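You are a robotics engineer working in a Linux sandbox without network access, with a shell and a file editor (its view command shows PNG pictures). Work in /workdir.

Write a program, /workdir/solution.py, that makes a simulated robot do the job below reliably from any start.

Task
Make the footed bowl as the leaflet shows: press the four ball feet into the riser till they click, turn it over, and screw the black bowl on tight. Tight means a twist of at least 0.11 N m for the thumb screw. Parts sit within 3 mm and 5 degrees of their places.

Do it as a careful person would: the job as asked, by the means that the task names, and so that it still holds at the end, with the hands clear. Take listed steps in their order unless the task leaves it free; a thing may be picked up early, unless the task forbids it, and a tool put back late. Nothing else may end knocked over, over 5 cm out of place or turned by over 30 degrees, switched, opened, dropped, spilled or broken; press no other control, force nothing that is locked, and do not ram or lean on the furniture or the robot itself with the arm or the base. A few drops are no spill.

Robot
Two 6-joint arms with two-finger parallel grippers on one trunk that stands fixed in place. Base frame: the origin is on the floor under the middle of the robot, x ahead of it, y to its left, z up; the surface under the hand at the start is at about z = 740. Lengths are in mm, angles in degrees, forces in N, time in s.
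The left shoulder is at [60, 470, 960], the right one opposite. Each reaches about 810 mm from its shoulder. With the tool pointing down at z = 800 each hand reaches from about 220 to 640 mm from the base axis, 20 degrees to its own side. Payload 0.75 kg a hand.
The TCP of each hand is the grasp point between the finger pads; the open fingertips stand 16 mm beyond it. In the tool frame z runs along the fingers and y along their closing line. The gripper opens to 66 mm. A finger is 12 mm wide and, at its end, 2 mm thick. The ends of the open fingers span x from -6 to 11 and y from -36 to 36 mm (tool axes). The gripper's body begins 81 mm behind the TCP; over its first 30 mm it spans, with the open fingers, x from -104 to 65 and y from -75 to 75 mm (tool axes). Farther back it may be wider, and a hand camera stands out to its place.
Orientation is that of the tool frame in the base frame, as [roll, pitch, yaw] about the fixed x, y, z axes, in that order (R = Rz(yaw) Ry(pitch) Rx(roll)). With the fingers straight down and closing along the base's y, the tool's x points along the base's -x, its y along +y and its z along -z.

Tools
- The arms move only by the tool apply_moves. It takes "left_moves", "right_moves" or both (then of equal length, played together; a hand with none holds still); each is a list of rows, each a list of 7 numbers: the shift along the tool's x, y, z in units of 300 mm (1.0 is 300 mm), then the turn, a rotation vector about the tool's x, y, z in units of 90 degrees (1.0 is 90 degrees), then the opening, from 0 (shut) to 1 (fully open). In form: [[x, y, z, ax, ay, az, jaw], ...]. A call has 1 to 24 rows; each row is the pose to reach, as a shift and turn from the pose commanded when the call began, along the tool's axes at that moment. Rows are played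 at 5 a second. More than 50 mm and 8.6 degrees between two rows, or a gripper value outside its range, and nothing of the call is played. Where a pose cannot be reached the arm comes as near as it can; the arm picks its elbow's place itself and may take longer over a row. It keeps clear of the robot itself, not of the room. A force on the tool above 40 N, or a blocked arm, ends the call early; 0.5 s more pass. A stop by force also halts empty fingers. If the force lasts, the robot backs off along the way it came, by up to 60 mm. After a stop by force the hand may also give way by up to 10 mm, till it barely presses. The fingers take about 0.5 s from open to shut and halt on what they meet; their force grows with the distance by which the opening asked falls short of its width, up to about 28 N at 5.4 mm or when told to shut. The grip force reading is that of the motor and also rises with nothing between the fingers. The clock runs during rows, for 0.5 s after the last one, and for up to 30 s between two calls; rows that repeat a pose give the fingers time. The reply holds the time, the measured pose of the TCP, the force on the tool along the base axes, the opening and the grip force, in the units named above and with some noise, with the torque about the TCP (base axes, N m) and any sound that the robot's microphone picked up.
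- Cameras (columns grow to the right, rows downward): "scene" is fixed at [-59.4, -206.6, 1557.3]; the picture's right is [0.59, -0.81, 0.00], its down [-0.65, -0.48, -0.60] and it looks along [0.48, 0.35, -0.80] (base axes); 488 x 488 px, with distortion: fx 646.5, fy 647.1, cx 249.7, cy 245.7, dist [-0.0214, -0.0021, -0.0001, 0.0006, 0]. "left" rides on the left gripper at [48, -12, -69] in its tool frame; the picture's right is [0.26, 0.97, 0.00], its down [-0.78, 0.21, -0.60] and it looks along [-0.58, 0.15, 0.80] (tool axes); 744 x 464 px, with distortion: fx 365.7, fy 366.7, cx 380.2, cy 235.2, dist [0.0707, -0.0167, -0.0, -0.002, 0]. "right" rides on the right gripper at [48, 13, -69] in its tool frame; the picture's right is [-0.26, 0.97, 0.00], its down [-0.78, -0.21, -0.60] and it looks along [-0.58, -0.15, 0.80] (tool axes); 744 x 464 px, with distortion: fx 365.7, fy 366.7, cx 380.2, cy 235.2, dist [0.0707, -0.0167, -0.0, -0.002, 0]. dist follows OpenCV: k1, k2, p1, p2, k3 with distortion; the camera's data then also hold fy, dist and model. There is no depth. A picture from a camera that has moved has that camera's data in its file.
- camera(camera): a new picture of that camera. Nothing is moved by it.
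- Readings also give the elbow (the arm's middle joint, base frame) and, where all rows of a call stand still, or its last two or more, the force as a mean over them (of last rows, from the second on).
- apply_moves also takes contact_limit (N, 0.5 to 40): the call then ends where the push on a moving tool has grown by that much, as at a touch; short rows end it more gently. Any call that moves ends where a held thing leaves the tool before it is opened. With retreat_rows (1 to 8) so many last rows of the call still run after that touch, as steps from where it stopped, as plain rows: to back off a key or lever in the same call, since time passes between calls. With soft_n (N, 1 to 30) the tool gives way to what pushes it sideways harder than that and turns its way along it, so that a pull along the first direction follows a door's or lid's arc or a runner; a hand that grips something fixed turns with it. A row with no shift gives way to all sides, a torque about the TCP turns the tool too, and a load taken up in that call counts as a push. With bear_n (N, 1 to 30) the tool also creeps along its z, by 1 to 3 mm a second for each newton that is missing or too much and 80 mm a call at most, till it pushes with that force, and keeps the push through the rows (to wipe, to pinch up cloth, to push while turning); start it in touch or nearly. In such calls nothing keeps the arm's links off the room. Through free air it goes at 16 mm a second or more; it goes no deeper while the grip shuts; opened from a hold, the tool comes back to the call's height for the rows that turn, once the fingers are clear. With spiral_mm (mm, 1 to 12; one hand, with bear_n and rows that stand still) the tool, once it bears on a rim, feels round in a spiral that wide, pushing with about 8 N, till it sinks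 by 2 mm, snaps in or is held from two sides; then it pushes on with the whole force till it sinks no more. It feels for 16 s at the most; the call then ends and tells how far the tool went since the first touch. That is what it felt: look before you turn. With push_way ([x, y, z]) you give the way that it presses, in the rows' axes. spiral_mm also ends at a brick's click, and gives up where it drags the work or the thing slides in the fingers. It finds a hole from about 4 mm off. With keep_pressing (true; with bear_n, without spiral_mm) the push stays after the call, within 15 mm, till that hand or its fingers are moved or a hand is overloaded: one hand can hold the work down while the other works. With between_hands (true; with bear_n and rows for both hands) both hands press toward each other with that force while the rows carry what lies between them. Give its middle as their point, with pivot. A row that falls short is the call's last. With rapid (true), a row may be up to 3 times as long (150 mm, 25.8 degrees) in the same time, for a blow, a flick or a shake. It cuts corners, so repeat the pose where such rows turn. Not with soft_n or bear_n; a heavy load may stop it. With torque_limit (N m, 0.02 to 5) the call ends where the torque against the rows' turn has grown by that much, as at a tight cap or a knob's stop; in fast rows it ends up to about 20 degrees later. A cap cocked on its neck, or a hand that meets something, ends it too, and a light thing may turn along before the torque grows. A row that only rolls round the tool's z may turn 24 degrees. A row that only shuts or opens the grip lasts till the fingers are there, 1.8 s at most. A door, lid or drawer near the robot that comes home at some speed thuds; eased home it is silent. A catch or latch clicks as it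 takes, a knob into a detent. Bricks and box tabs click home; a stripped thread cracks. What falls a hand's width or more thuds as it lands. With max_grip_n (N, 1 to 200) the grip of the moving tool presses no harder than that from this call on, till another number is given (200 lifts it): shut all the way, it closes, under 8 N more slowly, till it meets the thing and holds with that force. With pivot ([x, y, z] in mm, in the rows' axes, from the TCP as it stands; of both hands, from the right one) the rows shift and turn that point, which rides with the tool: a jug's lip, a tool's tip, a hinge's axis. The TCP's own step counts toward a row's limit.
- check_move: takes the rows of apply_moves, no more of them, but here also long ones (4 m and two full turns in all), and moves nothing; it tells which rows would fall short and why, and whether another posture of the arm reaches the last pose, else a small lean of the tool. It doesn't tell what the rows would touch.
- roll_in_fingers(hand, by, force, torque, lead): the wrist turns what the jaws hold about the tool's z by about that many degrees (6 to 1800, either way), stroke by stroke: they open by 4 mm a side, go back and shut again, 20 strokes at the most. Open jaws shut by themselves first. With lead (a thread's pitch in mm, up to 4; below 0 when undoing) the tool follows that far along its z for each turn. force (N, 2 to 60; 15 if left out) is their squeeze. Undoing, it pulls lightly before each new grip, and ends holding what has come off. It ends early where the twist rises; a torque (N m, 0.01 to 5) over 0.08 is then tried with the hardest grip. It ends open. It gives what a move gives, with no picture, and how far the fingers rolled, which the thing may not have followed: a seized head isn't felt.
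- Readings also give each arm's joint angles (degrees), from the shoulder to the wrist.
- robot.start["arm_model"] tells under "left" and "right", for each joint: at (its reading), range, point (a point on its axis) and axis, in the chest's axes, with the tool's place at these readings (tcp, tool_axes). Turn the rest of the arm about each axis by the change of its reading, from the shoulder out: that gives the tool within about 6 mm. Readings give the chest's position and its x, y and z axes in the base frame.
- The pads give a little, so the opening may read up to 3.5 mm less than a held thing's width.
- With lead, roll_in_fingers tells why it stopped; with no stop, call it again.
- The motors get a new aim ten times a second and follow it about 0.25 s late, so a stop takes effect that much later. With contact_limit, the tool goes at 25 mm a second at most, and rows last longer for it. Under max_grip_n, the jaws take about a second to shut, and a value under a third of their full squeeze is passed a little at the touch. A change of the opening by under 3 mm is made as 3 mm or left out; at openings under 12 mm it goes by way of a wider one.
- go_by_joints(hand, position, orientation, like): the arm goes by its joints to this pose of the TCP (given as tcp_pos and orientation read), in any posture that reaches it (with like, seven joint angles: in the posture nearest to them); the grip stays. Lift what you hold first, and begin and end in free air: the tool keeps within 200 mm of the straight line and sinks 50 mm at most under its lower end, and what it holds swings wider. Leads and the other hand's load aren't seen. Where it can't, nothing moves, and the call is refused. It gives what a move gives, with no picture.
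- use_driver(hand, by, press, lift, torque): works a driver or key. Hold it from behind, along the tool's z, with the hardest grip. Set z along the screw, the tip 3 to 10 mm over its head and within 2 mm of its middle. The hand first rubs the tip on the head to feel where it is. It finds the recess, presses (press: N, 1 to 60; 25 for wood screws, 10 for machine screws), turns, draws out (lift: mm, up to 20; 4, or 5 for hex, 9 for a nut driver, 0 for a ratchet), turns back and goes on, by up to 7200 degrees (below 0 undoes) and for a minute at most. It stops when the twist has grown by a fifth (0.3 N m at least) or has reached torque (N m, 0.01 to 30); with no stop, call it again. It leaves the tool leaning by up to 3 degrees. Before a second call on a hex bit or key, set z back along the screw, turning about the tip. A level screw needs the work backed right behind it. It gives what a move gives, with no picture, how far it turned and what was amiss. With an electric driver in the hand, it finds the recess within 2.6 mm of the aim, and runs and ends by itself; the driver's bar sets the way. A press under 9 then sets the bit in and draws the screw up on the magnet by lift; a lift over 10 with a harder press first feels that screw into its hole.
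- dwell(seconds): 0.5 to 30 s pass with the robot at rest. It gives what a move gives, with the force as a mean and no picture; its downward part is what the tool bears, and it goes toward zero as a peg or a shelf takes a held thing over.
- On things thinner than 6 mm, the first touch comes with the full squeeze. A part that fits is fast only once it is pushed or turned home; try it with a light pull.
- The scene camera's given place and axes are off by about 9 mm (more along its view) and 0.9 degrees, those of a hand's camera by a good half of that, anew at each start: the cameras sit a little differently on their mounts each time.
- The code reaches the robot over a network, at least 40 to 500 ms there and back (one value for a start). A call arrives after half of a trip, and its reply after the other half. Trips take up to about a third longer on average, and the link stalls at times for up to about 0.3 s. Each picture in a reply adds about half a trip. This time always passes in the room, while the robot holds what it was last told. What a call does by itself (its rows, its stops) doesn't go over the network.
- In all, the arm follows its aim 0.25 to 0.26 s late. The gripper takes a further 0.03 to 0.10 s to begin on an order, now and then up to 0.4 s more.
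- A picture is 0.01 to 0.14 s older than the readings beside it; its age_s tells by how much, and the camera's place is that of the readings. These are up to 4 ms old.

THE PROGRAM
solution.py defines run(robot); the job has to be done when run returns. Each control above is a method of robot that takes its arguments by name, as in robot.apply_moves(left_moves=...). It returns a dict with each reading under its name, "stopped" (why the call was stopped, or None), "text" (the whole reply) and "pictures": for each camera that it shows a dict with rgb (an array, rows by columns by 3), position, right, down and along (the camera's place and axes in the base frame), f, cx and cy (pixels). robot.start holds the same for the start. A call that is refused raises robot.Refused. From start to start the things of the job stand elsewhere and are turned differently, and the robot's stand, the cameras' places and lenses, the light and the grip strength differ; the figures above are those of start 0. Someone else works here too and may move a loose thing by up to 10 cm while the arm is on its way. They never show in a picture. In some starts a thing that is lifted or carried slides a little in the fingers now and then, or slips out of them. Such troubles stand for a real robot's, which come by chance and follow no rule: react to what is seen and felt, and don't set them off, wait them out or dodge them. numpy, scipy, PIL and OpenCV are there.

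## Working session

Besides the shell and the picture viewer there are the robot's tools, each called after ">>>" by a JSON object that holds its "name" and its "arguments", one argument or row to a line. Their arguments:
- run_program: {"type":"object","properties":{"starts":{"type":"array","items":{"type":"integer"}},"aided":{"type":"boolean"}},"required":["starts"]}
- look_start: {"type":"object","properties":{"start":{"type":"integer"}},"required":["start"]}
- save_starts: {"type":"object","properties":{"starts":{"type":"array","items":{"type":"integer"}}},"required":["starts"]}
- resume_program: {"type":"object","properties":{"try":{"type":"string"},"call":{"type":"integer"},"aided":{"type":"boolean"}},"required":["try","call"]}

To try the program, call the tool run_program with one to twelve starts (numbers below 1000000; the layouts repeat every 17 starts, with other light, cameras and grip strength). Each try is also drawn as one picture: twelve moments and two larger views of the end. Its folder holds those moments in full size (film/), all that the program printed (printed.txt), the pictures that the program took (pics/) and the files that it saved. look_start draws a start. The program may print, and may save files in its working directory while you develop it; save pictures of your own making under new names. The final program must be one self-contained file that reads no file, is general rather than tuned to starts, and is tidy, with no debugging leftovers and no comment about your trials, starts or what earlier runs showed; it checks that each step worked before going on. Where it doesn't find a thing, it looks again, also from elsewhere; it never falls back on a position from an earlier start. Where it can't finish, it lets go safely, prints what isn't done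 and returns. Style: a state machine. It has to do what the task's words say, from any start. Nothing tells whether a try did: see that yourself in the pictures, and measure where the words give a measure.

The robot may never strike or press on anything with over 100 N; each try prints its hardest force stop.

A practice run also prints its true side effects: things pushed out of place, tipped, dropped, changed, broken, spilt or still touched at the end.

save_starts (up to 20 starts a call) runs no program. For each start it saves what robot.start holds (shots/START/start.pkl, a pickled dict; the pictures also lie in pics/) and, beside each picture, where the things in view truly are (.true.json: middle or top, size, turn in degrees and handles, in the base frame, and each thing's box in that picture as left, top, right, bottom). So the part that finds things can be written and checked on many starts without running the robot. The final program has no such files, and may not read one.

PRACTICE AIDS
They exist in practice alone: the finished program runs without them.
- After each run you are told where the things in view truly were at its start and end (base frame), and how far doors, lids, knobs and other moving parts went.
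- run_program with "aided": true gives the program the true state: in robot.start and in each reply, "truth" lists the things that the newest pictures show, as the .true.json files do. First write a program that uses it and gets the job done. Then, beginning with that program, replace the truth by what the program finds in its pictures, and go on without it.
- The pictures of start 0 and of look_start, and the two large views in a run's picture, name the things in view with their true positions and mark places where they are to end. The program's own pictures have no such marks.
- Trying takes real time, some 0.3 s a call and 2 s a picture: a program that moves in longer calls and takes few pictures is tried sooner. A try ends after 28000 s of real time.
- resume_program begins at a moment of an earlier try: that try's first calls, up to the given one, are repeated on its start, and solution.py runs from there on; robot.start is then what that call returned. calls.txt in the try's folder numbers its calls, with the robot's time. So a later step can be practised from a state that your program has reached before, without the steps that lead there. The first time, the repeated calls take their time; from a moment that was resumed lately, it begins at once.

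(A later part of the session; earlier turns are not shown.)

```bash
cd /workdir; cat parts/10_base.py parts/20_view.py
```

```text
"""Build the footed bowl: feet into the riser, riser turned over, bowl screwed on.

Lengths are in mm and angles in degrees.  The hand cameras are calibrated on the
grid of the cutting mat and on the fingertips while the job runs, and every
grasp and fit is aimed by a fresh picture.
"""
import copy  #dev
from dataclasses import dataclass
from enum import Enum, auto

import cv2
import numpy as np
from scipy import ndimage
from scipy.optimize import least_squares
from scipy.spatial.transform import Rotation

# ---------------------------------------------------------------- dimensions

TABLE_Z = 740.0
MAT_Z = 749.0
GRID_PITCH = 20.0
BALL_R = 12.1
PIN_R = 4.0
PIN_END = 21.7                  # from the ball's middle to the end of its pin
RISER_R = 55.0
RISER_H = 18.0
RISER_CHAMFER = 1.0
SOCKET_RING = 38.0
SOCKET_R = 4.4
BORE_R = 3.4
SEATED = 11.0                   # from the riser's face to the middle of a fitted ball
STANDING_TOP = MAT_Z + BALL_R + SEATED + RISER_H
SEAT_DEPTH = 3.0
BOWL_R = 68.0
BOWL_H = 50.0
BOWL_FLOOR = 46.0               # under its rim
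BOWL_HOLE_R = 3.6
BOWL_ON_RISER = STANDING_TOP - SEAT_DEPTH + BOWL_H
HEAD_R = 13.0
HEAD_H = 14.0
SCREW_H = 34.0
HEAD_SHAPE = [(11, 0), (13, 2), (13, 14)]       # radius, depth under its top
SCREW_TOP = 787.0               # of its head, in its holder

SHOULDER = {"left": np.array([60.0, 470.0, 960.0]), "right": np.array([60.0, -470.0, 960.0])}
HANDED = {"left": -1.0, "right": 1.0}
UPPER_ARM = np.array([60.0, 0.0, 300.0])
FOREARM = 299.7
HAND = 199.7
JOINT_LOW = np.array([-170.0, -100.0, 32.0, -170.0, -100.0, -170.0])
JOINT_HIGH = np.array([170.0, 66.0, 172.0, 170.0, 121.0, 170.0])
FULL_OPEN = 66.0
UP = np.array([0.0, 0.0, 1.0])


class Setback(Exception):
    """A step did not work; it may be tried again."""


# ------------------------------------------------------------------ geometry

def rot_x(angle):
    c, s = np.cos(np.radians(angle)), np.sin(np.radians(angle))
    return np.array([[1, 0, 0], [0, c, -s], [0, s, c]])


def rot_y(angle):
    c, s = np.cos(np.radians(angle)), np.sin(np.radians(angle))
    return np.array([[c, 0, s], [0, 1, 0], [-s, 0, c]])


def rot_z(angle):
    c, s = np.cos(np.radians(angle)), np.sin(np.radians(angle))
    return np.array([[c, -s, 0], [s, c, 0], [0, 0, 1]])


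def turn(vector):
    """The rotation matrix of a rotation vector."""
    return cv2.Rodrigues(np.radians(np.asarray(vector, float)))[0]


def turn_of(matrix):
    """The rotation vector of a rotation matrix."""
    return Rotation.from_matrix(matrix).as_rotvec(degrees=True)


def length(v):
    return np.linalg.norm(v, axis=-1)


def span(a, b):
    """The level distance between points."""
    return length((a - b)[..., :2])


def unit(v):
    v = np.asarray(v, float)
    return v / np.maximum(length(v), 1e-12)[..., None]


def angle_between(a, b):
    return np.degrees(np.arccos(np.clip(np.sum(unit(a) * unit(b), -1), -1, 1)))


def swing(a, b):
    """The smallest rotation that takes direction a to direction b."""
    return turn(unit(np.cross(a, b)) * angle_between(a, b))


def bearing(v):
    return np.degrees(np.arctan2(v[1], v[0]))


def level(heading):
    """The level unit vector(s) with that heading."""
    a = np.radians(heading)
    return np.stack([np.cos(a), np.sin(a), np.zeros_like(a)], -1)


def at_height(point, z):
    return np.array([point[0], point[1], z], float)


def across(axis):
    """Two unit vectors at right angles to an axis and to each other."""
    u = unit(np.cross(axis, [1.0, 0, 0] if abs(axis[0]) < 0.8 else [0, 1.0, 0]))
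    return u, np.cross(axis, u)


def ring(axis, count):
    """Unit vectors evenly spread round an axis."""
    u, v = across(unit(axis))
    a = np.arange(count)[:, None] * 2 * np.pi / count
    return np.cos(a) * u + np.sin(a) * v


def tool_axes(heading, lean=0.0, roll=0.0):
    """Fingers down, leaning toward the heading; with no roll the camera is on the low side."""
    return rot_z(heading) @ rot_y(180 - lean) @ rot_z(roll)


# ---------------------------------------------------------------- kinematics

def linkage(side, q):
    """TCP, tool axes, elbow and wrist for six joint angles."""
    s = HANDED[side]
    waist = rot_z(s * q[0])
    elbow = SHOULDER[side] + waist @ rot_y(q[1]) @ UPPER_ARM
    fore = waist @ rot_y(q[1] + q[2] - 90)
    wrist = elbow + FOREARM * fore[:, 0]
    axes = fore @ rot_x(s * q[3]) @ rot_y(q[4]) @ rot_x(s * q[5]) @ rot_y(90)
    return wrist + HAND * axes[:, 2], axes, elbow, wrist


def jacobian(side, q):
    """Shift (mm) and turn (degrees) of the TCP for a degree of each joint."""
    s = HANDED[side]
    tcp, axes, elbow, wrist = linkage(side, q)
    waist = rot_z(s * q[0])
    fore = waist @ rot_y(q[1] + q[2] - 90) @ rot_x(s * q[3])
    hinges = np.array([s * UP, waist[:, 1], waist[:, 1], s * fore[:, 0], fore[:, 1], s * axes[:, 2]])
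    points = np.array([SHOULDER[side], SHOULDER[side], elbow, wrist, wrist, wrist])
    return np.vstack([np.radians(np.cross(hinges, tcp - points).T), hinges.T])


def postures(side, tcp, axes):
    """The elbow-up joint angles, wrist bent either way, that reach a pose."""
    s = HANDED[side]
    wrist = tcp - HAND * axes[:, 2] - SHOULDER[side]
    upper, far = length(UPPER_ARM), length(wrist)
    if not 60 < far < upper + FOREARM:
        return []
    offset = np.degrees(np.arctan2(UPPER_ARM[0], UPPER_ARM[2]))
    lift = np.arccos((upper ** 2 + far ** 2 - FOREARM ** 2) / (2 * upper * far))
    fold = np.arccos((upper ** 2 + FOREARM ** 2 - far ** 2) / (2 * upper * FOREARM))
    heading = bearing(wrist)
    q2 = np.degrees(np.arctan2(length(wrist[:2]), wrist[2]) - lift) - offset
    q3 = 180 - np.degrees(fold) + offset
    m = (rot_z(heading) @ rot_y(q2 + q3 - 90)).T @ axes @ rot_y(-90)
    return [np.array([s * heading, q2, q3,
                      s * np.degrees(np.arctan2(b * m[1, 0], -b * m[2, 0])),
                      b * np.degrees(np.arccos(np.clip(m[0, 0], -1, 1))),
                      s * np.degrees(np.arctan2(b * m[0, 1], b * m[0, 2]))]) for b in (1, -1)]


def joints_at(side, tcp, axes, near):
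    """The joint angles of a pose that lies close to that of the angles `near`."""
    weight = np.array([1, 1, 1, 3, 3, 3.0])
    q = np.array(near, float)
    for _ in range(3):
        p, r = linkage(side, q)[:2]
        miss = np.r_[tcp - p, turn_of(axes @ r.T)] * weight
        j = jacobian(side, q) * weight[:, None]
        q += np.linalg.solve(j.T @ j + 0.01 * np.eye(6), j.T @ miss)
    return q


# ------------------------------------------------------------------ pictures

class View:
    """A picture together with the place and the lens of its camera."""

    def __init__(self, picture):
        self.rgb = np.asarray(picture["rgb"], np.float32)
        self.pos = np.array(picture["position"], float)
        u, _, vt = np.linalg.svd(np.array([picture["right"], picture["down"], picture["along"]], float).T)
        self.axes = u @ vt
        self.lens = np.array([[picture["f"], 0, picture["cx"]],
                              [0, picture.get("fy", picture["f"]), picture["cy"]], [0, 0, 1.0]])
        self.dist = np.array(picture.get("dist", np.zeros(5)), float)
        self.soft = cv2.GaussianBlur(self.rgb, (0, 0), 1.0)
        self.light = cv2.GaussianBlur(255 * (self.rgb / 255) ** 2.2, (0, 0), 1.0)
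        self.fingers = np.zeros(self.rgb.shape[:2], bool)

    def project(self, points):
        c = (np.asarray(points, float) - self.pos) @ self.axes
        depth = np.maximum(c[..., 2], 1e-3)
        x, y = np.clip(c[..., 0] / depth, -1.7, 1.7), np.clip(c[..., 1] / depth, -1.7, 1.7)
        r = x * x + y * y
        k1, k2, p1, p2, k3 = self.dist
        gain = 1 + r * (k1 + r * (k2 + r * k3))
        u = x * gain + 2 * p1 * x * y + p2 * (r + 2 * x * x)
        v = y * gain + p1 * (r + 2 * y * y) + 2 * p2 * x * y
        return np.stack([self.lens[0, 0] * u + self.lens[0, 2], self.lens[1, 1] * v + self.lens[1, 2]], -1)

    def rays(self, pixels):
        pixels = np.asarray(pixels, float)
        flat = cv2.undistortPoints(pixels.reshape(-1, 1, 2), self.lens, self.dist).reshape(pixels.shape)
        return unit(np.concatenate([flat, np.ones_like(flat[..., :1])], -1)) @ self.axes.T

    def on_level(self, pixels, z):
        """Where the pixels' rays meet the level plane at height z."""
        d = self.rays(pixels)
        return self.pos + d * ((z - self.pos[2]) / np.minimum(d[..., 2], -1e-3))[..., None]

    def pixels_per_mm(self, point):
        return self.lens[0, 0] / max((point - self.pos) @ self.axes[:, 2], 1.0)

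    def inside(self, pixels, margin=2):
        h, w = self.rgb.shape[:2]
        u, v = pixels[..., 0], pixels[..., 1]
        return (u >= margin) & (u <= w - 1 - margin) & (v >= margin) & (v <= h - 1 - margin)

    def shows(self, pixels, margin=2):
        """Which pixels lie in the picture and off the hand's own fingers."""
        return self.inside(pixels, margin) & (sample(self.fingers.astype(np.float32), pixels) < 0.5)


def sample(image, pixels):
    """Bilinear values of an image at an array of (column, row) places."""
    flat = np.asarray(pixels, float).reshape(-1, 2)
    planes = image[..., None] if image.ndim == 2 else image
    values = [ndimage.map_coordinates(planes[..., k], flat[:, ::-1].T, order=1, mode="nearest")
              for k in range(planes.shape[2])]
    return np.stack(values, -1).reshape(np.shape(pixels)[:-1] + image.shape[2:])


def seek_edges(image, pixels, normals, reach):
    """Along each normal, the steepest rise of a grey image or change of a colour one, and its size."""
    steps = np.arange(-reach - 0.5, reach + 0.6, 0.5)
    profile = sample(image, pixels[:, None] + steps[:, None] * normals[:, None])
    slope = profile[:, 2:] - profile[:, :-2]
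    if image.ndim == 3:
        slope = length(slope)
    best = np.clip(slope.argmax(1), 1, slope.shape[1] - 2)
    rows = np.arange(len(best))
    a, b, c = (slope[rows, best + k] for k in (-1, 0, 1))
    shift = steps[best + 1] + 0.25 * np.clip((a - c) / np.minimum(a - 2 * b + c, -1e-6), -2, 2)
    return pixels + shift[:, None] * normals, np.where(b >= np.maximum(a, c), b, 0.0)


def mat_mask(view):
    red, green, blue = np.moveaxis(cv2.GaussianBlur(view.rgb, (0, 0), 2.0), -1, 0)
    return (green > 1.1 * red) & (green > 45) & (green > blue) & (blue > 0.65 * green)


# ------------------------------------------------------------ the mat's grid

def grid_lines(view, border):
    """Points on the mat's pale lines, left of y = border: their rays, the normals of the lines' planes, weights."""
    grey = np.log(view.rgb.mean(2) + 5)
    gx, gy, xx, xy, yy = (ndimage.gaussian_filter(grey, 1.6, order=o)
                          for o in ((0, 1), (1, 0), (0, 2), (1, 1), (2, 0)))
    mat = ndimage.binary_erosion(mat_mask(view) & ~view.fingers, iterations=6)
    if mat.sum() < 3000:
        return None
    spread = np.hypot((xx - yy) / 2, xy)
    ridge, along = spread - (xx + yy) / 2, spread + (xx + yy) / 2
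    tilt = 0.5 * np.arctan2(2 * xy, xx - yy) + np.pi / 2
    nx, ny = np.cos(tilt), np.sin(tilt)
    off = (gx * nx + gy * ny) / np.maximum(ridge, 1e-9)
    floor = max(0.0015, 3.5 * np.median(np.abs(xx[mat])))
    rows, cols = np.nonzero(mat & (ridge > floor) & (np.abs(along) < 0.45 * ridge) & (np.abs(off) < 0.6))
    if len(rows) < 150:
        return None
    keep = slice(None, None, len(rows) // 3000 + 1)
    at = rows[keep], cols[keep]
    pixels = np.c_[at[1] + off[at] * nx[at], at[0] + off[at] * ny[at]]
    rays = view.rays(pixels)
    planes = unit(np.cross(rays, view.rays(pixels + np.c_[-ny[at], nx[at]])))
    weight = np.minimum(ridge[at], np.percentile(ridge[at], 70))
    steep = (rays[:, 2] < -0.3) & (view.on_level(pixels, MAT_Z)[:, 1] > border)
    if steep.sum() < 150:
        return None
    return rays[steep] @ view.axes, planes[steep] @ view.axes, weight[steep] / weight[steep].mean()


def grid_heading(view, lines):
    """The heading of the mat's lines, within 45 degrees of straight ahead."""
    _, planes, weight = lines
    normal = planes @ view.axes.T
    return np.degrees(np.angle(np.sum(weight * np.exp(4j * np.arctan2(-normal[:, 0], normal[:, 1]))))) / 4


def fit_grid(lines, pos, axes, spread):
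    """Correct a camera's pose in the grid's frame, given with its covariance.

    Returns the correction (shift, turn) and the covariance left, or None.
    """
    rays, planes, weight = lines
    prior = np.linalg.inv(spread)
    twist = np.zeros(3)
    for scale in (0.15, 0.1, 0.07, 0.05, 0.04, 0.04):
        normal = planes @ (turn(twist) @ axes).T
        runs = (np.abs(normal[:, 1]) < np.abs(normal[:, 0])).astype(int)
        miss = normal[np.arange(len(runs)), runs]
        j = np.radians(np.cross(normal, np.eye(3)[runs]))
        w = weight / (1 + (miss / scale) ** 2) ** 2 / 0.15 ** 2
        hold = np.linalg.inv(spread[3:, 3:])
        twist -= np.linalg.solve(j.T @ (j * w[:, None]) + hold, j.T @ (w * miss) + hold @ twist)
    straight = np.abs(miss) < 0.15
    if straight.sum() < 120:
        return None
    rays, weight, fixed = rays[straight], weight[straight], 1 - runs[straight]
    rows = np.arange(len(rays))

    d = rays @ (turn(twist) @ axes).T
    slope = d[rows, fixed] / -d[:, 2]
    band = 3 * np.sqrt(spread[2, 2]) + 1
    heights = pos[2] + np.arange(-band, band, 0.25)
    waves = weight * np.exp(2j * np.pi * (pos[fixed] + heights[:, None] * slope) / GRID_PITCH)
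    sums = np.stack([waves[:, fixed == k].sum(1) for k in (0, 1)], 1)
    best = np.abs(sums).sum(1).argmax()
    if np.abs(sums[best]).sum() < 0.45 * weight.sum():
        return None
    x = np.r_[-np.angle(sums[best]) * GRID_PITCH / (2 * np.pi), heights[best] - pos[2], twist]

    for scale in (4, 3, 2, 1.5, 1, 1, 0.8, 0.8):
        d = rays @ (turn(x[3:]) @ axes).T
        height = pos[2] + x[2]
        slope = d[rows, fixed] / -d[:, 2]
        miss = (pos[fixed] + x[fixed] + height * slope + GRID_PITCH / 2) % GRID_PITCH - GRID_PITCH / 2
        pull = height * (np.eye(3)[fixed] + slope[:, None] * UP) / -d[:, 2:]
        pixel = length(pull) / 366
        j = np.c_[fixed == 0, fixed == 1, slope, np.radians(np.cross(d, pull))] / pixel[:, None]
        miss = miss / pixel
        w = weight / (1 + (miss / scale) ** 2) ** 2 / 3.0 ** 2
        known = j.T @ (j * w[:, None]) + prior
        x -= np.linalg.solve(known, j.T @ (w * miss) + prior @ x)
    if np.average(np.abs(miss) < 1.2, weights=weight) < 0.5 or x @ prior @ x > 80:
        return None
    return x, np.linalg.inv(known)


# ---------------------------------------------------------------- fingertips

def fingertip_edges(width):
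    """Points on the outline of both fingertips as the hand camera sees it, and the outline's way."""
    points, ways = [], []
    for s in (-1, 1):
        corner = np.array([-1.2, s * width / 2, 16])
        for run, steps, sense in (([10, 0, 0], np.linspace(0.15, 0.8, 8), -s),
                                  ([-7.95, s * 2.2, -22], np.linspace(0.06, 0.8, 10), s)):
            points.append(corner + np.outer(steps, run))
            ways.append(np.tile(sense * unit(run), (len(steps), 1)))
    return np.vstack(points), np.vstack(ways)


def fit_fingertips(view, tcp, axes, width):
    """How far the camera sits from its assumed place on the hand (tool axes), or None."""
    points, ways = fingertip_edges(width)

    def outline(shift):
        return view.project(tcp + (points - shift[..., None, :]) @ axes.T)

    way = unit(view.project(tcp + (points + ways) @ axes.T) - outline(np.zeros(3)))
    normals = np.c_[-way[:, 1], way[:, 0]]
    bright = view.soft.max(2)
    side, deep = np.arange(-10, 10.1, 1.25), np.arange(-20, 20.1, 2.0)
    shifts = np.stack(np.meshgrid(side, side, deep), -1).reshape(-1, 3) @ (axes.T @ view.axes).T
    pixels, grey = outline(shifts), np.log(bright + 10)
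    contrast = np.clip(sample(grey, pixels + 4 * normals) - sample(grey, pixels - 4 * normals), -0.7, 0.7)
    shift = shifts[contrast.mean(1).argmax()]
    for reach in (7, 4, 3):
        edges, size = seek_edges(bright, outline(shift), normals, reach)
        fit = least_squares(lambda s: np.sum((outline(s) - edges) * normals, 1) * (size > 6),
                            shift, loss="cauchy", f_scale=0.7)
        shift = fit.x
    agree = ((np.abs(fit.fun) < 1.2) & (size > 6)).reshape(2, -1).mean(1)
    return shift if agree.min() > 0.8 else None


FINGER_SHAPE = np.array([[9.3, -0.3, 16.5], [-1.8, -0.3, 16.5], [9.3, 2, 16.5], [-10, 1.7, -6], [19, 14, -22],
                         [-24, 5, -42], [27, 3, -45], [26, 22, -42]])
KNUCKLE_SHAPE = np.array([[x, y, z] for x, z in ((30, -42), (30, -62), (-24, -42)) for y in (0, 28)])


def finger_mask(view, tcp, axes, width):
    """The pixels that the hand's own fingers cover."""
    mask = np.zeros(view.rgb.shape[:2], np.uint8)
    for s in (-1, 1):
        for shape in (FINGER_SHAPE, KNUCKLE_SHAPE):
            corners = view.project(tcp + ((shape + [0, width / 2, 0]) * [1, s, 1]) @ axes.T)
            cv2.fillConvexPoly(mask, cv2.convexHull(corners.astype(np.int32)), 1)
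    return mask.astype(bool)
```

```bash
cd /workdir; cat parts/30_things.py parts/32_riser.py parts/34_bowl.py
```

```text
# ---------------------------------------------------------------------- feet

def goldness(rgb):
    """About 0.5 on a ball, 0.15 or less on the mat and on wood."""
    green, blue = rgb[..., 1], rgb[..., 2]
    return (green - blue) / (green + blue + 12)


def tint(rgb):
    """How far a colour is from the pale one of a pin: near 0 on it, 0.4 on the mat or a ball."""
    red, green = rgb[..., 0], rgb[..., 1]
    return np.abs(goldness(rgb)) + 2 * np.maximum(green - red, 0) / (green + red + 12) + 0.4 * np.exp(-red / 45)


def gold_spots(view):
    """The middle pixels and radii of the round golden patches in a picture."""
    gold = ndimage.binary_fill_holes((goldness(view.soft) > 0.3) & (view.soft[..., 1] > 30) & ~view.fingers)
    depth = cv2.distanceTransform(gold.astype(np.uint8), cv2.DIST_L2, 5)
    spots = []
    while depth.max() > 5 and len(spots) < 30:
        row, col = np.unravel_index(depth.argmax(), depth.shape)
        spots.append((np.array([col, row], float), float(depth[row, col])))
        cv2.circle(depth, (int(col), int(row)), int(1.7 * spots[-1][1]), 0, -1)
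    return spots


def ball_outline(view, centre, count=48):
    ray = centre - view.pos
    sine = BALL_R / length(ray)
    return view.project(centre + BALL_R * (np.sqrt(1 - sine ** 2) * ring(ray, count) - sine * unit(ray)))


def fit_ball(view, guess, slack=5.0):
    """A ball's middle from its outline, within about `slack` mm of a guess, or None."""
    gold = goldness(view.soft)
    outline, scale = ball_outline(view, guess), view.pixels_per_mm(guess)
    normals = unit(outline - outline.mean(0))
    steps = np.arange(-slack * scale, slack * scale + 1, max(scale / 2, 1))
    shifts = np.stack(np.meshgrid(steps, steps), -1).reshape(-1, 1, 2)
    rim = max(1.5 * scale, 2) * normals
    drop = np.clip(sample(gold, outline + shifts - rim) - sample(gold, outline + shifts + rim), -0.2, 0.25)
    pixel = view.project(guess) + shifts[drop.mean(1).argmax(), 0]
    centre = view.pos + view.rays(pixel) * length(guess - view.pos)
    for image, reach in ((gold, 2.5 * scale + 2), (gold, scale + 2), (view.light[..., 2], 2.5)):
        outline = ball_outline(view, centre)
        edges, size = seek_edges(-image if image is gold else image, outline, normals, reach)
        usable = view.shows(edges + 2 * normals) & (size > (0.015 if image is gold else 0.7))
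        usable &= sample(gold, edges - rim) > sample(gold, edges + rim) + 0.08
        if usable.sum() < 16:
            return None
        fit = least_squares(lambda c: np.sum((ball_outline(view, c) - edges) * normals, 1)[usable],
                            centre, loss="cauchy", f_scale=0.5)
        centre = fit.x
    agree = normals[usable][np.abs(fit.fun) < 1.0]
    return centre if len(agree) >= 16 and length(agree.mean(0)) < 0.65 else None


def has_ball(view, centre):
    return bool(np.median(goldness(sample(view.soft, view.project(centre + 8 * ring(centre - view.pos, 16))))) > 0.3)


def pin_scores(view, centre, ways, edge, pale):
    """How well the picture shows a pin, pale or in shade, along each way, judged `edge` pixels off its outline."""
    ray = unit(centre + 17 * ways - view.pos)
    side = unit(np.cross(ways, ray))
    tilt = np.cross(side, ways)
    tilt *= -np.sign(np.sum(ways * ray, 1) * np.sum(tilt * ray, 1))[:, None]
    points, normals = [], []
    for s in (-1, 1):
        for reach in (13.5, 15.5, 17.5, 19.5):
            points.append(reach * ways + s * PIN_R * side)
            normals.append(s * side)
    for a in np.radians([45, 75, 105, 135]):
        points.append((PIN_END - 0.3) * ways + (PIN_R - 0.4) * (np.cos(a) * side + np.sin(a) * tilt))
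        normal = unit(np.cross(np.cos(a) * tilt - np.sin(a) * side, ray))
        normals.append(normal * np.sign(np.sum(normal * ways, 1))[:, None])
    points, normals = centre + np.stack(points, 1), np.stack(normals, 1)
    step = normals * edge / view.pixels_per_mm(centre)
    inner, outer = view.project(points - step), view.project(points + step)
    pin, around = sample(view.soft, inner), sample(view.soft, outer)
    if pale:
        contrast = np.log1p(np.maximum(tint(around) - tint(pin), 0) / 0.02) * np.clip((0.3 - tint(pin)) / 0.15, 0, 1)
    else:
        contrast = np.log1p(length(np.log((around + 10) / (pin + 10))) / 0.1) * (pin[..., 0] > 0.9 * pin[..., 1])
    sight = unit(points - view.pos)
    hidden = ((length(np.cross(sight, centre - view.pos)) < BALL_R + 0.3) & (np.sum((points - centre) * sight, -1) > 0)
              | ~view.shows(inner))
    parts = np.where(hidden, 0.15, contrast).reshape(len(ways), 3, 4).mean(2)
    return np.sqrt(parts).mean(1) ** 2


def find_pin(sights, ways, pale=True):
    """The way in which a pin points, from (view, ball's middle) pairs and ways to start from, and its score."""
    for edge, spread in ((None, 7.0), (1.8, 2.5), (1.3, 0.8), (1.3, 0.0)):
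        scores = np.mean([np.sqrt(pin_scores(view, centre, ways, edge or max(view.pixels_per_mm(centre), 2), pale))
                          for view, centre in sights], 0) ** 2
        best = ways[scores.argmax()]
        steps = np.radians(spread) * np.linspace(-1.5, 1.5, 11)[:, None]
        u, v = across(best)
        ways = unit(best + (steps * u)[:, None] + steps * v).reshape(-1, 3)
    return best, scores.max()


def resting_ways():
    """The ways in which the pin of a foot on a level surface can point."""
    return np.array([np.sin(np.radians(tilt)) * level(heading) - np.cos(np.radians(tilt)) * UP
                     for tilt in (66, 81, 92, 110, 125, 140, 155, 168, 179) for heading in np.arange(0, 360, 6.0)])


def gold_things(views, room, known=()):
    """The middles of the golden things besides the known ones; their heights tell feet from the screw."""
    golds = [goldness(view.soft) for view in views]

    def votes(point):
        cast = []
        for view, gold in zip(views, golds):
            spokes = ring(point - view.pos, 12)
            inner, outer = view.project(point + 8 * spokes), view.project(point + 19 * spokes)
            if view.shows(inner).all() and length(point - view.pos) < 480 and not room.hides(view.pos, point):
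                cast.append((view.pos, np.clip(sample(gold, inner) - sample(gold, outer), -0.1, 0.25).mean() - 0.1))
        return cast

    def support(guess):
        point, cast = guess
        return sum(vote for eye, vote in cast
                   if all(length(np.cross(unit(point - eye), other - eye)) > 18 for other in found))

    found, guesses = list(known), []
    for view in views:
        for pixel, radius in gold_spots(view):
            for z in (room.floor(view.on_level(pixel, MAT_Z + BALL_R)) + BALL_R, SCREW_TOP - HEAD_H / 2):
                point = view.on_level(pixel, z)
                if 7 < radius / view.pixels_per_mm(point) < 19 and room.within_work(point):
                    guesses.append((point, votes(point)))
    while guesses and support(best := max(guesses, key=support)) > 0.06:
        found.append(best[0])
    return found[len(known):]


# --------------------------------------------------------------------- riser

def redness(rgb):
    red, green = rgb[..., 0], rgb[..., 1]
    return (red - green) / (red + green + 20)


def level_grid(middle, reach, step):
    """Points of a level square grid round a point."""
    steps = np.arange(-reach, reach + step / 2, step)
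    return middle + np.stack(np.meshgrid(steps, steps, [0.0]), -1).reshape(-1, 3)


def drum_outline(view, top, radius, height, count=48):
    """The outline of an upright cylinder with the middle of its top face at `top`, and its outward normals."""
    spokes = ring(UP, count)
    points = top[..., None, :] + radius * spokes
    wall = np.sum((view.pos - points) * spokes, -1) > 0
    return points - height * wall[..., None] * UP, spokes


def find_drum(views, places, likeness, radius, height, margin):
    """The one of these places for the top of an upright cylinder that suits the pictures best, and its score."""
    total, seen = np.zeros((len(places), 36)), np.zeros((len(places), 36))
    for view in views:
        image = likeness(view.soft)
        points, spokes = drum_outline(view, places, radius, height, 36)
        inner, outer = view.project(points - margin * spokes), view.project(points + margin * spokes)
        shown = view.shows(inner) & view.shows(outer) & (length(points - view.pos) < 450)
        total += (sample(image, inner) - sample(image, outer)) * shown
        seen += shown
    scores = (total / np.maximum(seen, 1)).mean(1)
    return places[scores.argmax()], scores.max()


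def find_riser(views, places):
    return find_drum(views, places, lambda rgb: np.clip(redness(rgb), -0.06, 0.06) / 0.12, RISER_R, RISER_H, 5)


def hole_edges(view, middle, radius, reach, count=16):
    """Where a dark hole's rim shows on the level face through `middle`, and which of these points are sound."""
    spokes = ring(UP, count)
    rim = view.project(middle + radius * spokes)
    normals = unit(view.project(middle + (radius + 0.1) * spokes) - rim)
    grey = np.sqrt(view.light[..., 0])
    edges, size = seek_edges(grey, rim, normals, reach * view.pixels_per_mm(middle) + 1)
    face = sample(grey, view.project(middle + (radius + 2.5) * spokes))
    return view.on_level(edges, middle[2]), view.shows(edges, 4) & (size > 0.03 * face)


def fit_hole(view, guess, radius):
    """The middle of a dark hole in a level face, within 3 mm of a guess, or None."""
    middle = guess
    for reach in (2.5, 1.2):
        edges, sound = hole_edges(view, middle, radius, reach, 24)
        if sound.sum() < 13:
            return None
        fit = least_squares(lambda c: np.r_[length(edges[sound, :2] - c[:2]) - c[2], c[2] - radius],
                            [*middle[:2], radius], loss="cauchy", f_scale=0.2)
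        middle = at_height(fit.x, guess[2])
    return middle if np.sum(np.abs(fit.fun) < 0.5) >= 12 and abs(fit.x[2] - radius) < 0.9 else None


def socket_places(top, heading):
    return top[..., None, :] + SOCKET_RING * level(heading + np.arange(4) * 90.0)


def fit_riser(view, guess, slack=12.0):
    """The middle of the riser's top face from its outline, or None."""
    top, score = find_riser([view], level_grid(guess, slack, 3.0))
    if score < 0.25:
        return None
    for reach in (5.0, 2.0):
        points, spokes = drum_outline(view, top, RISER_R, RISER_H, 72)
        points[:, 2] += np.where(points[:, 2] < top[2], RISER_CHAMFER, -RISER_CHAMFER)
        outline = view.project(points)
        way = unit(view.project(points + np.cross(UP, spokes)) - outline)
        normals = np.c_[-way[:, 1], way[:, 0]]
        normals *= np.sign(np.sum(normals * (view.project(points + spokes) - outline), 1))[:, None]
        edges, size = seek_edges(view.light[..., 1] - view.light[..., 0], outline, normals,
                                 reach * view.pixels_per_mm(top) + 1)
        usable = view.shows(edges, 4) & (size > 1.0)
        if usable.sum() < 24:
            return None
        fit = least_squares(lambda s: np.sum((view.project(points + [*s, 0]) - edges) * normals, 1)[usable],
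                            np.zeros(2), loss="cauchy", f_scale=0.7)
        top = top + [*fit.x, 0]
    return top if np.sum(np.abs(fit.fun) < 1.5) >= 24 else None


def socket_heading(view, top):
    """The heading from the riser's middle to a socket, from the holes and the balls on its face, or None."""
    headings = np.arange(0, 90, 0.5)
    middles = socket_places(top, headings[:, None])[:, :, None]

    def contrast(image, centres, spokes, radii):
        inner, outer = (view.project(centres + radius * spokes) for radius in radii)
        return ((sample(image, inner) - sample(image, outer)) * view.shows(outer)).mean(2)

    holes = -contrast(np.log(view.soft[..., 0] + 10), middles, ring(UP, 12), (3.0, 6.5))
    balls = 3 * contrast(goldness(view.soft), middles + SEATED * UP, ring(top - view.pos, 12), (10.5, 14.0))
    scores = ndimage.gaussian_filter1d(np.clip(np.maximum(holes, balls), 0, 1.2).sum(1), 2, mode="wrap")
    return headings[scores.argmax()] if scores.max() > 1.0 else None


# ---------------------------------------------------------------------- bowl

def colourfulness(rgb):
    top = rgb.max(-1)
    return (top - rgb.min(-1)) / (top + 30)


def blackness(rgb):
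    return np.clip((0.18 - colourfulness(rgb)) / 0.08, 0, 1) * (rgb.max(-1) < 190)


def find_bowl(views, places):
    return find_drum(views, places, blackness, BOWL_R, 0.0, 10)



def turned_points(top, axis, profile, count=96):
    """Points on a round body, given by (radius, depth under its top) pairs, with its axis pointing up."""
    radii, depths = np.array(profile, float).T[:, :, None, None]
    return (top + radii * ring(axis, count) - depths * axis).reshape(-1, 3)


def turned_outline(view, points):
    """Those of a convex body's points that make its outline in a picture, and the outline's outward normals."""
    pixels = view.project(points)
    hull = cv2.convexHull(pixels.astype(np.float32), returnPoints=False).ravel()
    way = unit(pixels[np.roll(hull, 1)] - pixels[np.roll(hull, -1)])
    normals = np.c_[-way[:, 1], way[:, 0]]
    normals *= np.sign(np.sum(normals * (pixels[hull] - pixels[hull].mean(0)), 1))[:, None]
    return points[hull], normals


def fit_turned(views, top, axis, profile, outside, slack, tilt_slack, more=lambda top, axis: []):
    """Lay a round body's outline on the edges where `outside` rises in the pictures.

    `more` gives further misses of a pose.  Returns the middle of its top, its axis,
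    and the share of its visible outline that agrees.
    """
    images, first = [outside(view) for view in views], (top, axis)
    widest = np.max(slack)
    for reach in (widest, widest / 2, min(widest / 2, 2.0), 1.0):
        marks, visible = [], 0
        for view, image in zip(views, images):
            points, normals = turned_outline(view, turned_points(top, axis, profile))
            pixels = view.project(points)
            edges, size = seek_edges(image, pixels, normals, reach * view.pixels_per_mm(top) + 1)
            shown = view.shows(edges + 3 * normals) & view.shows(edges - 3 * normals)
            sound = shown & (size > 0.12 * np.percentile(size * shown, 85))
            marks.append((view, points[sound] - top, edges[sound], normals[sound]))
            visible += shown.sum()
        spokes = np.array(across(axis))

        def misses(x):
            rotation = turn(x[3:] @ spokes)
            return np.concatenate([np.sum((view.project(top + x[:3] + arms @ rotation.T) - edges) * normals, 1)
                                   for view, arms, edges, normals in marks]
                                  + [more(top + x[:3], rotation @ axis), (top + x[:3] - first[0]) / slack,
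                                     np.degrees(rotation @ axis - first[1]) / tilt_slack])

        fit = least_squares(misses, np.zeros(5), loss="cauchy", f_scale=0.4 + reach / 4)
        top, axis = top + fit.x[:3], turn(fit.x[3:] @ spokes) @ axis
    return top, axis, np.sum(np.abs(fit.fun[:sum(len(mark[1]) for mark in marks)]) < 1.5) / max(visible, 15)


def off_bowl(view):
    """A picture that rises from the bowl's dark grey to whatever is behind it."""
    return colourfulness(view.soft) + 0.1 * np.log(view.soft.max(2) + 10)


def find_bowl_hole(view, guess, axis, slack):
    """The place of the hole in the bowl's floor, in the plane through a guess, or None."""
    image = np.dstack([np.log(view.soft + 8), 4 * colourfulness(view.soft)])
    spokes = ring(axis, 16)
    for reach, step in ((slack, 0.7), (0.8, 0.2)):
        places = guess + level_grid(np.zeros(3), reach, step)[:, :2] @ np.array(across(axis))
        inner, outer, beyond = (sample(image, view.project(places[:, None] + (BOWL_HOLE_R + by) * spokes))
                                for by in (-0.9, 0.9, 2.7))
        scores = (np.sqrt(length(inner - outer)) - np.sqrt(length(outer - beyond))).mean(1)
        guess = places[scores.argmax()]
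    return guess if scores.max() > 0.2 else None


def fit_bowl(views, rim, axis, slack, tilt_slack, **options):
    """The middle of the bowl's rim, its axis, and how well they fit."""
    return fit_turned(views, rim, axis, [(BOWL_R, 0)], off_bowl, slack, tilt_slack, **options)


def fit_held_bowl(view, rim, axis, pinch):
    """The same for a bowl that may have turned about the spot where the fingers pinch its wall."""
    steps = np.arange(-14, 14.1, 2)
    turns = Rotation.from_rotvec(np.stack(np.meshgrid(steps, steps, steps), -1).reshape(-1, 3), degrees=True)
    rims, axes = pinch + turns.apply(rim - pinch), turns.apply(axis)
    hole = find_bowl_hole(view, rim - BOWL_FLOOR * axis, axis, 18.0)
    costs = np.degrees(turns.magnitude()) / 100
    if hole is not None:
        hole = view.project(hole)
        costs += np.maximum(length(view.project(rims - BOWL_FLOOR * axes) - hole) - 5, 0) / 15
    spokes = np.einsum("nij,kj->nki", turns.as_matrix(), ring(axis, 60))
    inner, outer = (view.project(rims[:, None] + (BOWL_R + by) * spokes + 0.5 * by * -axes[:, None]) for by in (-1.5, 1.5))
    grey = colourfulness(view.soft) < 0.14
    image = np.where(grey, view.soft.max(2) / 400, 1.0)
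    costs -= np.sum((sample(image, outer) - sample(image, inner)) * view.shows(inner) * view.shows(outer), 1) / 15
    depth, distance = (pinch - rim) @ axis, length(pinch - rim)

    def misses(top, way):
        held = [(pinch - top) @ way - depth, length(pinch - top) - distance]
        return held if hole is None else np.r_[held, np.tile(view.project(top - BOWL_FLOOR * way) - hole, 4)]

    return fit_bowl([view], rims[costs.argmin()], axes[costs.argmin()], 4.0, 4.0, more=misses)


def fit_head(view, top, axis, slack, tilt_slack, **options):
    """The middle of the top of the screw's head, its axis, and how well they fit."""
    return fit_turned([view], top, axis, HEAD_SHAPE, lambda v: -goldness(v.soft), slack, tilt_slack, **options)
```

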